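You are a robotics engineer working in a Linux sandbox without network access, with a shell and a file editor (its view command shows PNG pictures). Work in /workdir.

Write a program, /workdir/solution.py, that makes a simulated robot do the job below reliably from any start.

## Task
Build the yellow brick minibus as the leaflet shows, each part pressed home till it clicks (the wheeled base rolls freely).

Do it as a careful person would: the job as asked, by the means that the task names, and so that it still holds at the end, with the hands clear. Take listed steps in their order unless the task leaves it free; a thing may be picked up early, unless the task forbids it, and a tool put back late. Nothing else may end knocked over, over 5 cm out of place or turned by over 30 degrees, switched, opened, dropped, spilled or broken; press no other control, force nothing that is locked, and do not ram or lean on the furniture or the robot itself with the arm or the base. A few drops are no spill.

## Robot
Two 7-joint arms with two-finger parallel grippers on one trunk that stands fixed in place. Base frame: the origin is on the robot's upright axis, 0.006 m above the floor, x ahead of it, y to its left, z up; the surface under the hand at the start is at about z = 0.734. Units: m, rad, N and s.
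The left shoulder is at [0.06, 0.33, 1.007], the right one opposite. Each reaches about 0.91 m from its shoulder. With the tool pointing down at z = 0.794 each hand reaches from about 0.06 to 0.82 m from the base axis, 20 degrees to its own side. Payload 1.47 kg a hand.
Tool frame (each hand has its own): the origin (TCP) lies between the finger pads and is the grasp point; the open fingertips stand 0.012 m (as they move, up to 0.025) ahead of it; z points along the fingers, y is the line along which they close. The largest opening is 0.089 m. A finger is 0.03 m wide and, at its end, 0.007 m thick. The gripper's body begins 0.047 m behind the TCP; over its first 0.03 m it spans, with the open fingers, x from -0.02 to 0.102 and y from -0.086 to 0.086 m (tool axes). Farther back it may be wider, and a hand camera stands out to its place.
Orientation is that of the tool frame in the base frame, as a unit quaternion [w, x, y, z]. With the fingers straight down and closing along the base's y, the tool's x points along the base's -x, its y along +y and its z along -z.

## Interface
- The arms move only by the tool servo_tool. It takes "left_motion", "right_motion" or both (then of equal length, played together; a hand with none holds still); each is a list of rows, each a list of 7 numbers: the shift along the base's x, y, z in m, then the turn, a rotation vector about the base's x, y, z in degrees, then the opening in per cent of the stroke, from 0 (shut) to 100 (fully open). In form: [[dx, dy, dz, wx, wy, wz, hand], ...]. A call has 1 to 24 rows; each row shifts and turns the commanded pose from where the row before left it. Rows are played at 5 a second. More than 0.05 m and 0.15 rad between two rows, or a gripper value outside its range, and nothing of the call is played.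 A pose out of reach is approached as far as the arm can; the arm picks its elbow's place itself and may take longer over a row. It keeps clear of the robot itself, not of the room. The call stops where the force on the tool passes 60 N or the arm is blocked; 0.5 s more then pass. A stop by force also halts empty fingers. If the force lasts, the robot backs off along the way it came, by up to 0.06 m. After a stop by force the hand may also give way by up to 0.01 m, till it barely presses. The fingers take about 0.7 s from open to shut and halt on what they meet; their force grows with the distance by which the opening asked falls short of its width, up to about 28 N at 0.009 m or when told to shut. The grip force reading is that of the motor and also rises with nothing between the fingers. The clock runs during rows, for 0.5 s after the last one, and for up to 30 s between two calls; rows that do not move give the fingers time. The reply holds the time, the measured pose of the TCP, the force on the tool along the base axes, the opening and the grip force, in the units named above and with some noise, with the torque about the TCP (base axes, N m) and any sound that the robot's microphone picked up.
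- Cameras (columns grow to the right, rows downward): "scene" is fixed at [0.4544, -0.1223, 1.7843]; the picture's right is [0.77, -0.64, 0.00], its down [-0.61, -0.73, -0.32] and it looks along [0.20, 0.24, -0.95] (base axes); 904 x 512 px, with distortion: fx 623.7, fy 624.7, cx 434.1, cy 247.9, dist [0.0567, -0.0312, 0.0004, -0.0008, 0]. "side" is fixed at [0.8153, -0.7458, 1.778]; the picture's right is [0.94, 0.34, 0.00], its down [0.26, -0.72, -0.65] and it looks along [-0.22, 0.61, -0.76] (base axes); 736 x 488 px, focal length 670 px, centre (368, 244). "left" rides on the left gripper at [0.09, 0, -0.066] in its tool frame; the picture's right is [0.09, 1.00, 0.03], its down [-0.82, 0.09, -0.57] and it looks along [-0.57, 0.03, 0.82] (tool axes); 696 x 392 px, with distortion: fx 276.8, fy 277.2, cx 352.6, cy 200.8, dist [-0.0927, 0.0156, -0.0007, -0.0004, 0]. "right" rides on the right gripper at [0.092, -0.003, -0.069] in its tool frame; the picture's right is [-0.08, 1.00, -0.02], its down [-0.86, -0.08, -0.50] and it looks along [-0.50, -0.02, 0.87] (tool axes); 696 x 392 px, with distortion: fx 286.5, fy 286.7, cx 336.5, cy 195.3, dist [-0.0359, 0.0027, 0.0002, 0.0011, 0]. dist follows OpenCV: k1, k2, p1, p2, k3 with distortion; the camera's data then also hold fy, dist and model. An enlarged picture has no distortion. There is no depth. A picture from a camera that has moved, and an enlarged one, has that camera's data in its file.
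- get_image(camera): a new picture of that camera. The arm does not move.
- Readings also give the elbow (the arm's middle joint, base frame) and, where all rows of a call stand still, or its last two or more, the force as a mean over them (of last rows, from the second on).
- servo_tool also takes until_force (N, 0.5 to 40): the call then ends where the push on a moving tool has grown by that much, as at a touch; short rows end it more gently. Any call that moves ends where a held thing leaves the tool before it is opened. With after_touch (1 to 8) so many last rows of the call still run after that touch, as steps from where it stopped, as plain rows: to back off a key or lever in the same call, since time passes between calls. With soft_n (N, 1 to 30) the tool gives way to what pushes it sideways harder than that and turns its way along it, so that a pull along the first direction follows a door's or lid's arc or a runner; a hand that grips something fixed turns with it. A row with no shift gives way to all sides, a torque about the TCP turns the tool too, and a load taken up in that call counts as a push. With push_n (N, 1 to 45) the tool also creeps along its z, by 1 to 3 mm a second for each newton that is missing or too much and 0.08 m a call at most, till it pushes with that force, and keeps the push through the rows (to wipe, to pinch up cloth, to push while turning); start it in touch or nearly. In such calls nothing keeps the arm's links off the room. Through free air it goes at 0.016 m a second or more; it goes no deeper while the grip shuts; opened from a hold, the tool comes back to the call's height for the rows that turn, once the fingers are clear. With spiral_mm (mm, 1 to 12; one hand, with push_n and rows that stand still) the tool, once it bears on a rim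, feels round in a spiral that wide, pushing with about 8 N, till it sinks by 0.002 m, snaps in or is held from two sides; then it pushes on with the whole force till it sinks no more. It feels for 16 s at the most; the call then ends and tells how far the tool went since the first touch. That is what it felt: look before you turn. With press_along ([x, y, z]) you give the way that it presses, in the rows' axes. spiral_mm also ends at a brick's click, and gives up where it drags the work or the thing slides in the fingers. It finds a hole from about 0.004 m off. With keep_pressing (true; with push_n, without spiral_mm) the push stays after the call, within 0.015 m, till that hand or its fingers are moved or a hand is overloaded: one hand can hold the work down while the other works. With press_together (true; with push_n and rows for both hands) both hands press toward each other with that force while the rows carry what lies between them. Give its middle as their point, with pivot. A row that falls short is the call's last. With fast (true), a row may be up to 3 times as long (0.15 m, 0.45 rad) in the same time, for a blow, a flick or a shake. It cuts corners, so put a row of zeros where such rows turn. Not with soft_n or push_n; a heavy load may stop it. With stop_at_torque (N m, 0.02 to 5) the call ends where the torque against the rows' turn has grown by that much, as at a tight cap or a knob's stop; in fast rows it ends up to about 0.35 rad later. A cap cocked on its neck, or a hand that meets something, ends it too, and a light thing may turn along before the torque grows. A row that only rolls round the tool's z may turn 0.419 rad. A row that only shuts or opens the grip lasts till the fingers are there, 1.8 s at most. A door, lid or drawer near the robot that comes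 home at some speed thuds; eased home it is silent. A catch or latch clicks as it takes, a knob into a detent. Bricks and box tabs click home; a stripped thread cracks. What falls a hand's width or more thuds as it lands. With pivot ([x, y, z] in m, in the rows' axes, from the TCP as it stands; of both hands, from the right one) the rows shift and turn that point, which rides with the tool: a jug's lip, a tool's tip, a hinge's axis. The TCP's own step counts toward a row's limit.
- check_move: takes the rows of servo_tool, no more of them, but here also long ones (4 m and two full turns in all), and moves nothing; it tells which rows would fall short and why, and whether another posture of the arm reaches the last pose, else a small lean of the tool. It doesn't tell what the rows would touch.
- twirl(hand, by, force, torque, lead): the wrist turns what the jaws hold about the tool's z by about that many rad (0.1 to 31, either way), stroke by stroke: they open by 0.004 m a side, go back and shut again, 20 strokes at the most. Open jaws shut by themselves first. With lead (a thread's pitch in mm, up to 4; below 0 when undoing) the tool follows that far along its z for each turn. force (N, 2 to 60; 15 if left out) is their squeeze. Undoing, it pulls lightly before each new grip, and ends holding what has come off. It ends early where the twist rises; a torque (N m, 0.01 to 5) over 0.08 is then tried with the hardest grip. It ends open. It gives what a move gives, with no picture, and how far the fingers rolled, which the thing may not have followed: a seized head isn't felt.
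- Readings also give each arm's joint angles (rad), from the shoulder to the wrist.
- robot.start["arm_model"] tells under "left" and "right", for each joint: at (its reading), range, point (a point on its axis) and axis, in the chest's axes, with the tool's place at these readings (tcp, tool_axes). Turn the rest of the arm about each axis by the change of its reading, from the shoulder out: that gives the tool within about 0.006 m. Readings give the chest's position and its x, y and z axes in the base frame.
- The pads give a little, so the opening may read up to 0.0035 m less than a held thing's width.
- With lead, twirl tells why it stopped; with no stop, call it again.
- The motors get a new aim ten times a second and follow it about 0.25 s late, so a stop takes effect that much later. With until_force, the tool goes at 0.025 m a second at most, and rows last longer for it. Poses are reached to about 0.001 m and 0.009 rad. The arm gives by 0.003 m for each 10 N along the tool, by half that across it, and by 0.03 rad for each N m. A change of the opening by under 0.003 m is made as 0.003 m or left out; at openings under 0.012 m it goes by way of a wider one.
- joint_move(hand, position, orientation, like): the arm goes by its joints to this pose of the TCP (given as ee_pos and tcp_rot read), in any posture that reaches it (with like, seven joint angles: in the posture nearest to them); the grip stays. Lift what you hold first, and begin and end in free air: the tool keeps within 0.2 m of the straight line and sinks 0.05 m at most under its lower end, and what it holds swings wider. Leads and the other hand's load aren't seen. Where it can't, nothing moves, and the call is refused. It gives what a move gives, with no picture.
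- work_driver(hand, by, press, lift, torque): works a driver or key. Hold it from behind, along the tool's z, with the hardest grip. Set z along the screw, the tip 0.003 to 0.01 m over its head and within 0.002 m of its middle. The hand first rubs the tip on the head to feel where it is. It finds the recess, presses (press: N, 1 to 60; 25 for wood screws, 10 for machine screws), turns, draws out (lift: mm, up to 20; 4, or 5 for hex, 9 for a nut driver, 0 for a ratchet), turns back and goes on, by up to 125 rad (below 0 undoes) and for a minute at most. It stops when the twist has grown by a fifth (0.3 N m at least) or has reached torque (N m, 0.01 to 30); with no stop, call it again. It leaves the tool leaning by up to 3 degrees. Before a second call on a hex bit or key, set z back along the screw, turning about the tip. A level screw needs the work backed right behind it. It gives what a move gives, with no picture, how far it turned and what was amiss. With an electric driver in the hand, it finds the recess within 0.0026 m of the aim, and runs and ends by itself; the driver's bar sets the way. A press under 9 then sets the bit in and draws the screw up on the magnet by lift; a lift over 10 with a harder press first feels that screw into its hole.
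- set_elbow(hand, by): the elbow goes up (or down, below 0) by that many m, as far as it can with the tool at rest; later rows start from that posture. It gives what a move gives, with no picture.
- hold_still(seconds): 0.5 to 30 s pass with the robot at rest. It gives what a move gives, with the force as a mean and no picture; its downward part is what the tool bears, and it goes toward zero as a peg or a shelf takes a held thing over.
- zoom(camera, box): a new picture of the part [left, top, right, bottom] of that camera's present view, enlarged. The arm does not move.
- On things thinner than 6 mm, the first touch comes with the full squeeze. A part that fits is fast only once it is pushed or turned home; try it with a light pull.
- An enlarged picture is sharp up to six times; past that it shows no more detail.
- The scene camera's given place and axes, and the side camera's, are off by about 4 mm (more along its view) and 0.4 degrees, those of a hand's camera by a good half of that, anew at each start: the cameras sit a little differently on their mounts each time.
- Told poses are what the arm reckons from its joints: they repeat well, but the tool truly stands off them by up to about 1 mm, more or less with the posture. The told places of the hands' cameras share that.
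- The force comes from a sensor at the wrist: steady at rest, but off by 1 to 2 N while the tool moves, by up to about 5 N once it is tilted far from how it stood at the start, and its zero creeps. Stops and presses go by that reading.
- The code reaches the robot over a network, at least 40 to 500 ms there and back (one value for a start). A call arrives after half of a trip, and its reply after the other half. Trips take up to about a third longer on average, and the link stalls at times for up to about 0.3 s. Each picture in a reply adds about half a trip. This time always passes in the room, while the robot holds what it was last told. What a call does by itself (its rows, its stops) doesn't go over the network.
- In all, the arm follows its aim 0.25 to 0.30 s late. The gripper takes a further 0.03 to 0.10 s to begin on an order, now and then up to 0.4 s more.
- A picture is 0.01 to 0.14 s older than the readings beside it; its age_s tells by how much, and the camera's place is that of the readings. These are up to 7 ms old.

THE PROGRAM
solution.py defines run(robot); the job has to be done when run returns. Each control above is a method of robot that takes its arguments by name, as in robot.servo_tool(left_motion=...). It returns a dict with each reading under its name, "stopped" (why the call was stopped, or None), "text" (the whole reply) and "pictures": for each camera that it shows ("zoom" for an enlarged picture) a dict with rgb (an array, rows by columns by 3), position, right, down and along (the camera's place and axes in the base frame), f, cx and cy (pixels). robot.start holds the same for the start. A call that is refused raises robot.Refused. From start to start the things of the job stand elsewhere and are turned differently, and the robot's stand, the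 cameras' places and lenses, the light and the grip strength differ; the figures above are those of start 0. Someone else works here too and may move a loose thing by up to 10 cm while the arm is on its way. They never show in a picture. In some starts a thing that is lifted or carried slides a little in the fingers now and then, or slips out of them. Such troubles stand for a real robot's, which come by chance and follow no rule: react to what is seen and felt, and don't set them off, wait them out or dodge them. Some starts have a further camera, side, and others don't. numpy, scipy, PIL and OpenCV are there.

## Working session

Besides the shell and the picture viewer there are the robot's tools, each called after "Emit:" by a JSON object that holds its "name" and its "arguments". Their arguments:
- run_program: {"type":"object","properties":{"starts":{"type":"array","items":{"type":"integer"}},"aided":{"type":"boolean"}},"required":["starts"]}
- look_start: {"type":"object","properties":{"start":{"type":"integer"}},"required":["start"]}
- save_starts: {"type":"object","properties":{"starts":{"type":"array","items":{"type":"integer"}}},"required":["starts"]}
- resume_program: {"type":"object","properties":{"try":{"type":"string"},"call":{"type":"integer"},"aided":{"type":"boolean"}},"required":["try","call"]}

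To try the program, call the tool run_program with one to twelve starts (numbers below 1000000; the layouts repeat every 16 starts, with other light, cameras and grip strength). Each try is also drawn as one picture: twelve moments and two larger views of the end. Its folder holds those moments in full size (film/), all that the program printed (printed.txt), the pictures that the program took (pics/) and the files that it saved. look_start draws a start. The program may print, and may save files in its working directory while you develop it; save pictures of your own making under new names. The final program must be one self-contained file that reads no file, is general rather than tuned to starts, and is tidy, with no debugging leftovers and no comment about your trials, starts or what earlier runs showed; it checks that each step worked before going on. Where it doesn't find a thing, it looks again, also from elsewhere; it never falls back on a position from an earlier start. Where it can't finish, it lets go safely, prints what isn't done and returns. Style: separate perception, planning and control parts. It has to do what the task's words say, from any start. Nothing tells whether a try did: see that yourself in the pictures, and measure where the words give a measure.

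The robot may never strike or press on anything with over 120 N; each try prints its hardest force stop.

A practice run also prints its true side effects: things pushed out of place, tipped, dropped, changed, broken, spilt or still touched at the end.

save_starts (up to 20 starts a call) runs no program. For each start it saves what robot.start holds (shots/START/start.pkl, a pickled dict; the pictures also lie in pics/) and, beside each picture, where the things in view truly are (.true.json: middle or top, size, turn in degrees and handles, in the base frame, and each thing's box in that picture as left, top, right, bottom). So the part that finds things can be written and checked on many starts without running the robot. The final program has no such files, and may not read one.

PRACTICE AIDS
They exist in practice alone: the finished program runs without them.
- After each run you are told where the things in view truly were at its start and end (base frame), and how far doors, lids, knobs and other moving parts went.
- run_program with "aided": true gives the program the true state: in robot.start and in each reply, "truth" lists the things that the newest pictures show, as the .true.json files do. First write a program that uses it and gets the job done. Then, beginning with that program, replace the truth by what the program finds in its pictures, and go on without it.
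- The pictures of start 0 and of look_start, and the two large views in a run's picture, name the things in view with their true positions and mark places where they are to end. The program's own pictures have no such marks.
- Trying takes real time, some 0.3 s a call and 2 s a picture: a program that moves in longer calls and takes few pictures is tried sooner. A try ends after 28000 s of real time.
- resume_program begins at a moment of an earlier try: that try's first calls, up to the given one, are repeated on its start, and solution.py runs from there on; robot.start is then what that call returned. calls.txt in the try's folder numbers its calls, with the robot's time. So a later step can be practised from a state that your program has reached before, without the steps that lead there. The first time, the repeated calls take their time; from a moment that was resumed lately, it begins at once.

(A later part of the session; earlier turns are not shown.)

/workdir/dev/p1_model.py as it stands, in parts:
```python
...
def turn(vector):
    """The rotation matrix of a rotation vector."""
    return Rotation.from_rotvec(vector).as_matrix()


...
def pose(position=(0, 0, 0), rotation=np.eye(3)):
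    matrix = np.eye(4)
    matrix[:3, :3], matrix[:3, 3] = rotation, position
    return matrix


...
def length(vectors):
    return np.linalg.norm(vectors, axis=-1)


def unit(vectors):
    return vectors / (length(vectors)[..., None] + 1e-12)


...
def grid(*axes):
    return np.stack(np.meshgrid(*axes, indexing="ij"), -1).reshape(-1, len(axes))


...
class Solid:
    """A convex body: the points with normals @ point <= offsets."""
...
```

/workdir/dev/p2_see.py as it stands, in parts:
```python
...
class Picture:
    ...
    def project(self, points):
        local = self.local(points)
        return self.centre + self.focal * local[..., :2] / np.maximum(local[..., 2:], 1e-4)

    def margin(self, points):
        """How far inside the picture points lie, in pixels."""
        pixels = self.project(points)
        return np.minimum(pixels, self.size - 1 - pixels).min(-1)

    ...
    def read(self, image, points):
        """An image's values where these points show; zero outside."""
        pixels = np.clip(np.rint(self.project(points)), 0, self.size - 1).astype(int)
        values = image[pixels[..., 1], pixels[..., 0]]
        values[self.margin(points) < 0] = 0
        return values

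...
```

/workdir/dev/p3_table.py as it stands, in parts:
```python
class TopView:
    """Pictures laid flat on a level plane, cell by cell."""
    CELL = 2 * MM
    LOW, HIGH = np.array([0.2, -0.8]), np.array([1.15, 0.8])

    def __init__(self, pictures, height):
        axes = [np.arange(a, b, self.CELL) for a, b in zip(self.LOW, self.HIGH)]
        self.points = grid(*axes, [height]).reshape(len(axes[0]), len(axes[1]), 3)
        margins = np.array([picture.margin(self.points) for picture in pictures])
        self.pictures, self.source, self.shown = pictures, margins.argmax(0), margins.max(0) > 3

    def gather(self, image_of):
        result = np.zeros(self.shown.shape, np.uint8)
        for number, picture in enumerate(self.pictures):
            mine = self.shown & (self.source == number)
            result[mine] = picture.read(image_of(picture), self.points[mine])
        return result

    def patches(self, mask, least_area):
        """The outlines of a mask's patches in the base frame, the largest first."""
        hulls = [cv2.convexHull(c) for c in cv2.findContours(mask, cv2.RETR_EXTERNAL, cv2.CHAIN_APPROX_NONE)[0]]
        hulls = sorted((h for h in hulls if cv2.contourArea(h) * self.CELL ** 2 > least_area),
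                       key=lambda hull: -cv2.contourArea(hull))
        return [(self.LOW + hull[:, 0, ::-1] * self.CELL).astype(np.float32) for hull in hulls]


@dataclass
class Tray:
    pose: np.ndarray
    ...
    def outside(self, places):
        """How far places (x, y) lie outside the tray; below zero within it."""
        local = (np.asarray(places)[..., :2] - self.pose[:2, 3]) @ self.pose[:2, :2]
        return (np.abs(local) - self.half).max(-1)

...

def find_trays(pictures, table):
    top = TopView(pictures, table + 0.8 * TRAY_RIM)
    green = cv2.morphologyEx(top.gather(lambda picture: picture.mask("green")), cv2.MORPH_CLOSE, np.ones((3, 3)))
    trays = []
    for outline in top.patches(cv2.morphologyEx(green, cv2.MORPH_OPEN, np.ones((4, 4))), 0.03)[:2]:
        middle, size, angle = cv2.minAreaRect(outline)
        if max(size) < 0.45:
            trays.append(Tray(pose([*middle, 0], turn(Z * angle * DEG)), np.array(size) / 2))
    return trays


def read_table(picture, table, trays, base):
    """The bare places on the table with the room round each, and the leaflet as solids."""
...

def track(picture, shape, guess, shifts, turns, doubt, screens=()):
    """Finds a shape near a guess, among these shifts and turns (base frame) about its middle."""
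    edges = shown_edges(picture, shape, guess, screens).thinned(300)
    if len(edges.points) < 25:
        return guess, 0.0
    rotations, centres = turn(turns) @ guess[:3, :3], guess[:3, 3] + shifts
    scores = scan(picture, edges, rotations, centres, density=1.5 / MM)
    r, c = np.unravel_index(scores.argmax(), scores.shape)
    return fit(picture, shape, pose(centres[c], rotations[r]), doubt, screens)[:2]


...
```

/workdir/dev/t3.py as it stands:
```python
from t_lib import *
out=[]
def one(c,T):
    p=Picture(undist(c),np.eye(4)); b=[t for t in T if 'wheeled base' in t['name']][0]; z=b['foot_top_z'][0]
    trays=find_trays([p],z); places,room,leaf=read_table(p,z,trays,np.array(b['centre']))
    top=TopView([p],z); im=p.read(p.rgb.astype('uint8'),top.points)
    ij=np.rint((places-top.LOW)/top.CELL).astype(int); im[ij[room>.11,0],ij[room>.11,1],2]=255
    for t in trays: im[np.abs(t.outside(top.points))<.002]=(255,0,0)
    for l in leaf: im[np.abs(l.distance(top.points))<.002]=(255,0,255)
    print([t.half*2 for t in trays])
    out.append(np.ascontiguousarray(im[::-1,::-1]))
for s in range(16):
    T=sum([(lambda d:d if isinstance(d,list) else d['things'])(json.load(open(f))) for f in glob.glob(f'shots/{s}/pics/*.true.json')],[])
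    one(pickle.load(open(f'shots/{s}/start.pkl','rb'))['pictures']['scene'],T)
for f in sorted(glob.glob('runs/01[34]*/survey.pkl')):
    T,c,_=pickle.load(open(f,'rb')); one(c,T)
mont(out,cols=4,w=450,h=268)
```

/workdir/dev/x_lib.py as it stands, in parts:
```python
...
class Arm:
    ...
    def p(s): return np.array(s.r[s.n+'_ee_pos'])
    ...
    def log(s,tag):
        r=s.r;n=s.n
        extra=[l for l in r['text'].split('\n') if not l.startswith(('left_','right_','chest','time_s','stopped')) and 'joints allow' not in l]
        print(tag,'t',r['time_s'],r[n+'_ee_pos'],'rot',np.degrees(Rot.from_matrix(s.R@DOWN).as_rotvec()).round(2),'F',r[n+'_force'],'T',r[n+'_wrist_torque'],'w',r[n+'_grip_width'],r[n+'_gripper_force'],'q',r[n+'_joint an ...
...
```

View /workdir/pics/m.png

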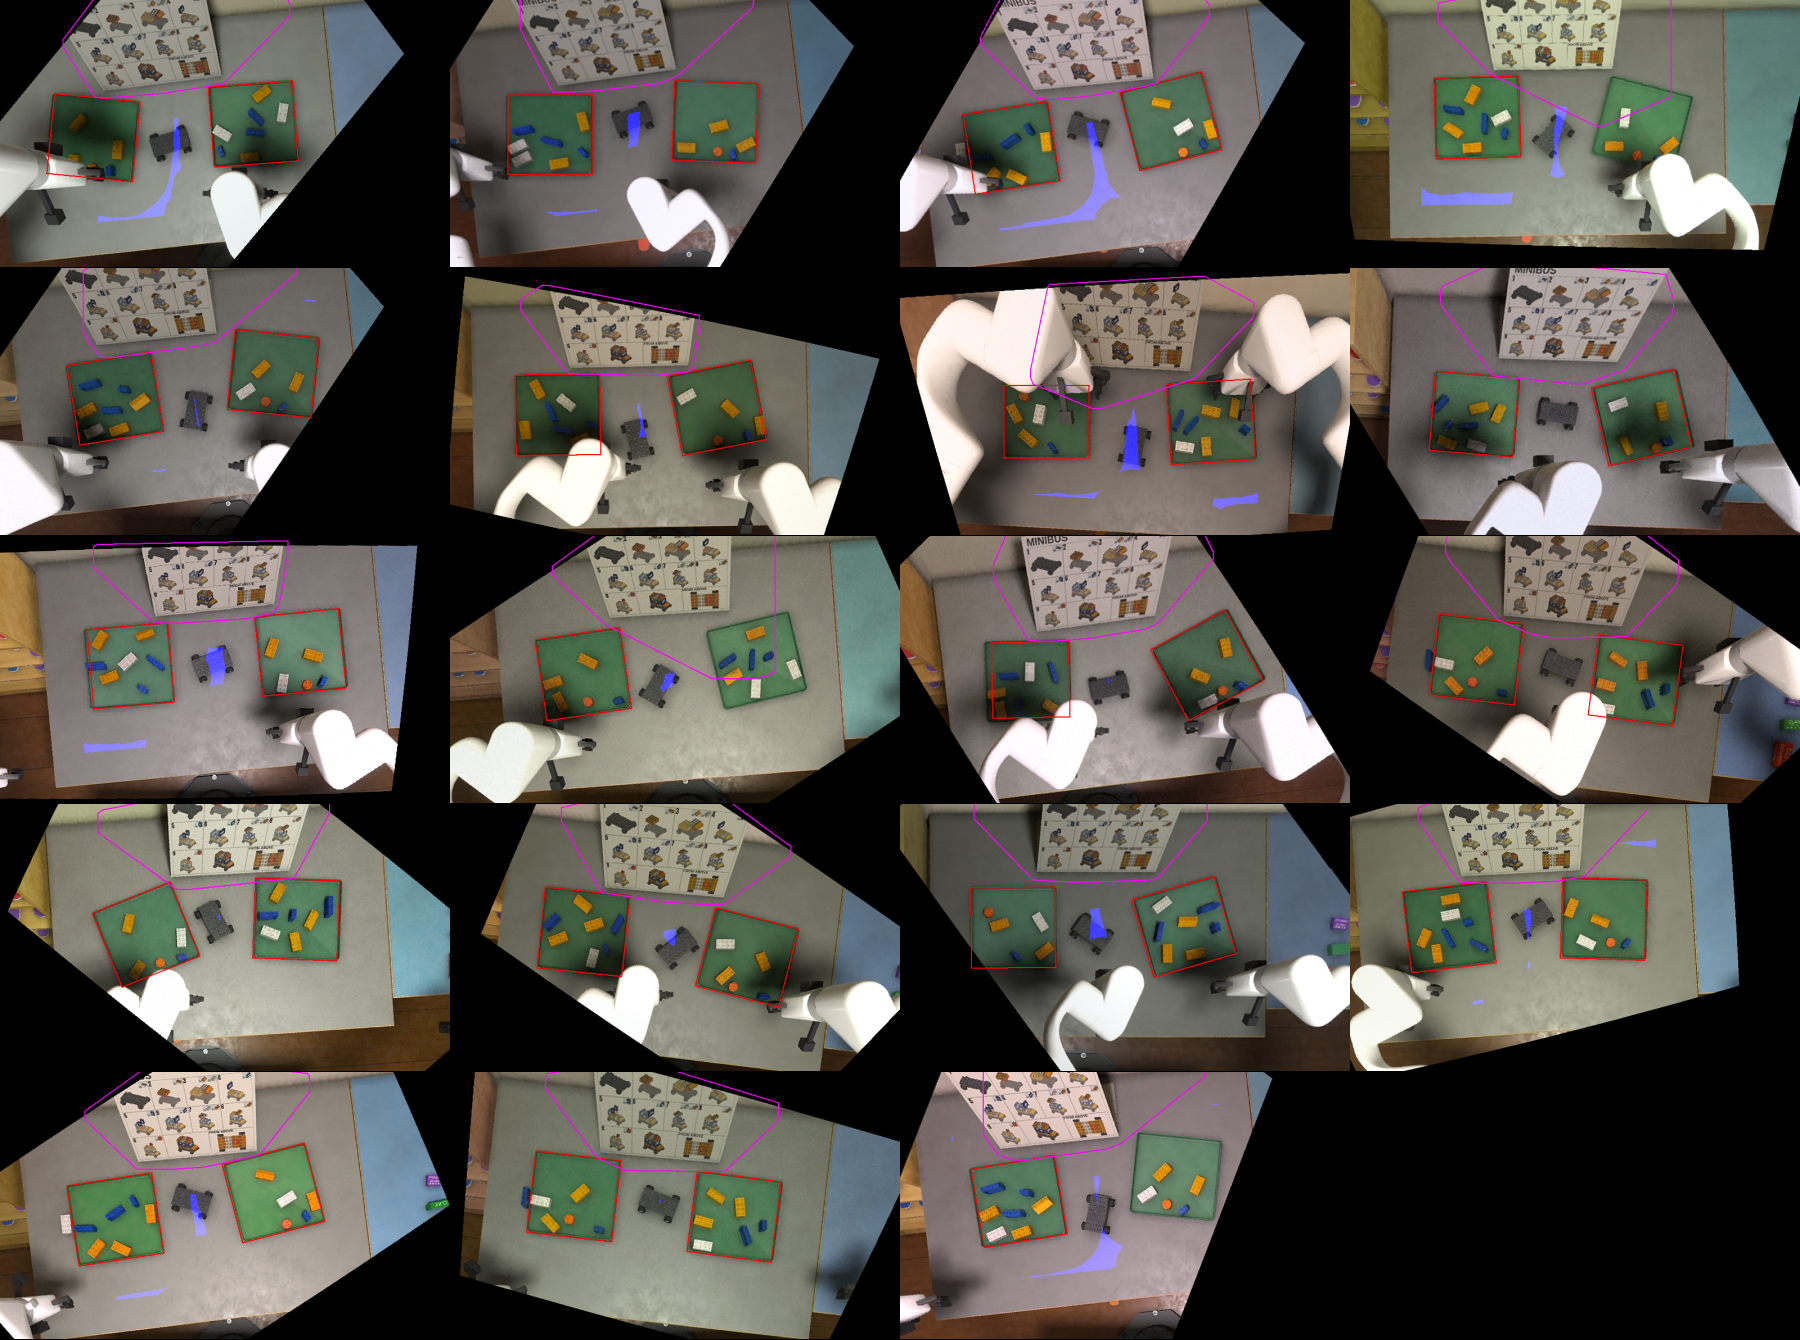

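```bash
cd /workdir && python3 - <<'EOF'
s=open('dev/p3_table.py').read()
a=s.index('class TopView'); b=s.index('@dataclass\nclass Tray')
c=s.index('def find_trays'); d=s.index('def track(')
new='''class TableMap:
    """A picture laid flat on a level plane, with the table's own colour made grey."""
    CELL = 2 * MM
    LOW, HIGH = np.array([0.2, -0.8]), np.array([1.15, 0.8])

    def __init__(self, picture, height):
        axes = [np.arange(a, b, self.CELL) for a, b in zip(self.LOW, self.HIGH)]
        points = grid(*axes, [height]).reshape(len(axes[0]), len(axes[1]), 3)
        rgb = cv2.remap(picture.smooth, picture.project(points).astype(np.float32), None, cv2.INTER_LINEAR) + 4
        self.height, self.places = height, points[..., :2]
        self.shown = (picture.margin(points) > 3) & (rgb.max(2) > 5)
        tints = (rgb / rgb.mean(2, keepdims=True))[self.shown]
        usual = np.median(tints, 0)
        for radius in (0.15, 0.1, 0.06):
            usual = np.median(np.vstack([tints[length(tints - usual) < radius], usual]), 0)
        self.rgb = rgb / usual

    def patches(self, mask, least_area):
        """The outlines of a mask's patches in the base frame, the largest first."""
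        outlines = cv2.findContours(mask, cv2.RETR_EXTERNAL, cv2.CHAIN_APPROX_NONE)[0]
        large = [outline for outline in outlines if cv2.contourArea(outline) * self.CELL ** 2 > least_area]
        return [(self.LOW + outline[:, 0, ::-1] * self.CELL).astype(np.float32)
                for outline in sorted(large, key=cv2.contourArea, reverse=True)]

    def trays(self):
        green = (self.rgb[..., 1] > 1.13 * self.rgb[..., ::2].max(2)).astype(np.uint8)
        boxes = map(cv2.minAreaRect, self.patches(cv2.morphologyEx(green, cv2.MORPH_OPEN, np.ones((3, 3))), 0.02))
        return [Tray(pose([*middle, 0], turn(Z * angle * DEG)), np.array(size) / 2)
                for middle, size, angle in boxes if 0.15 < min(size) and max(size) < 0.45]

    def clutter(self, base):
        """Edges of some length, but for those of the base."""
        shade = cv2.GaussianBlur(np.log(self.rgb + 20), (0, 0), 1.0)
        edges = cv2.Canny(np.clip(90 * (shade - 3), 0, 255).astype(np.uint8), 22, 50, L2gradient=True)
        edges[length(self.places - base[:2]) < 0.115] = 0
        _, labels, sizes, _ = cv2.connectedComponentsWithStats(edges)
        return ((sizes[labels, cv2.CC_STAT_AREA] > 15) & (edges > 0)).astype(np.uint8)

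    def beside(self, trays):
        return np.min([tray.outside(self.places) for tray in trays] + [np.ones(self.shown.shape)], 0)

    def bare_places(self, trays, base):
        """Places on the bare table round the base, and how much room each of them has."""
        free = self.shown & (self.clutter(base) == 0) & (self.beside(trays) > 0)
        room = cv2.distanceTransform(free.astype(np.uint8), cv2.DIST_L2, 5) * self.CELL
        labels = cv2.connectedComponents((room > 0.04).astype(np.uint8))[1]
        bare = ((labels == labels.flat[length(self.places - base[:2]).argmin()]) & (labels > 0))[::4, ::4]
        return self.places[::4, ::4][bare], room[::4, ::4][bare]

    def leaflet(self, trays, base):
        """The printed card that leans back behind the base, as solids."""
        behind = (self.places[..., 0] > base[0] + 0.05) & (np.abs(self.places[..., 1] - base[1]) < 0.4)
        printed = self.clutter(base) * (behind & (self.beside(trays) > 0.02))
        for operation in (cv2.MORPH_CLOSE, cv2.MORPH_OPEN):
            printed = cv2.morphologyEx(printed, operation, np.ones((25, 25)))
        solids = []
        for outline in self.patches(printed, 0.015)[:1]:
            foot = cv2.convexHull(outline[outline[:, 0] < outline[:, 0].min() + 0.15])[:, 0]
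            sides = unit(np.roll(foot, -1, 0) - foot)[:, ::-1] * [1, -1]
            sides *= np.sign((sides * (foot - foot.mean(0))).sum(1))[:, None]
            normals = unit(np.c_[sides, 0.25 * (sides[:, 0] < -0.8)])
            solids.append(Solid(normals, (normals * np.c_[foot, np.full(len(foot), self.height)]).sum(1) + 0.015))
        return solids


'''
s=s[b:c]+new+s[d:]
open('dev/p3_table.py','w').write(s)
t=open('dev/t3.py').read()
t=t.replace("trays=find_trays([p],z); places,room,leaf=read_table(p,z,trays,np.array(b['centre']))","trays=TableMap(p,z+.012).trays(); top=TableMap(p,z); B=np.array(b['centre']); places,room=top.bare_places(trays,B); leaf=top.leaflet(trays,B)")
t=t.replace("top=TopView([p],z); im=p.read(p.rgb.astype('uint8'),top.points)","im=top.rgb.clip(0,255).astype('uint8'); im[top.clutter(B)>0]=(0,255,255); top.points=np.dstack([top.places,np.full(im.shape[:2],z)])")
t=t.replace("im[ij[room>.11,0],ij[room>.11,1],2]=255","[cv2.circle(im,(int(j),int(i)),2,(0,0,255),-1) for i,j in ij[room>.1]]")
t=t.replace("print([t.half*2 for t in trays])","print([(t.half*2000).round().tolist() for t in trays],end='')")
open('dev/t3.py','w').write(t)
EOF
python3 dev/t3.py
```

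```text
[[288.0, 301.0], [307.0, 288.0]][[299.0, 286.0], [304.0, 284.0]][[289.0, 303.0], [290.0, 309.0]][[288.0, 302.0], [302.0, 289.0]][[290.0, 305.0], [301.0, 288.0]][[288.0, 302.0], [286.0, 301.0]][[289.0, 303.0], [306.0, 260.0]][[288.0, 307.0], [302.0, 287.0]][[287.0, 302.0], [286.0, 300.0]][[289.0, 304.0], [291.0, 305.0]][[288.0, 306.0], [285.0, 301.0]][[304.0, 291.0], [303.0, 289.0]][[301.0, 285.0], [284.0, 299.0]][[304.0, 287.0], [302.0, 287.0]][[287.0, 302.0], [286.0, 300.0]][[287.0, 301.0], [300.0, 285.0]][[290.0, 303.0], [290.0, 306.0]][[302.0, 289.0], [305.0, 290.0]][[287.0, 305.0], [301.0, 287.0]]
```

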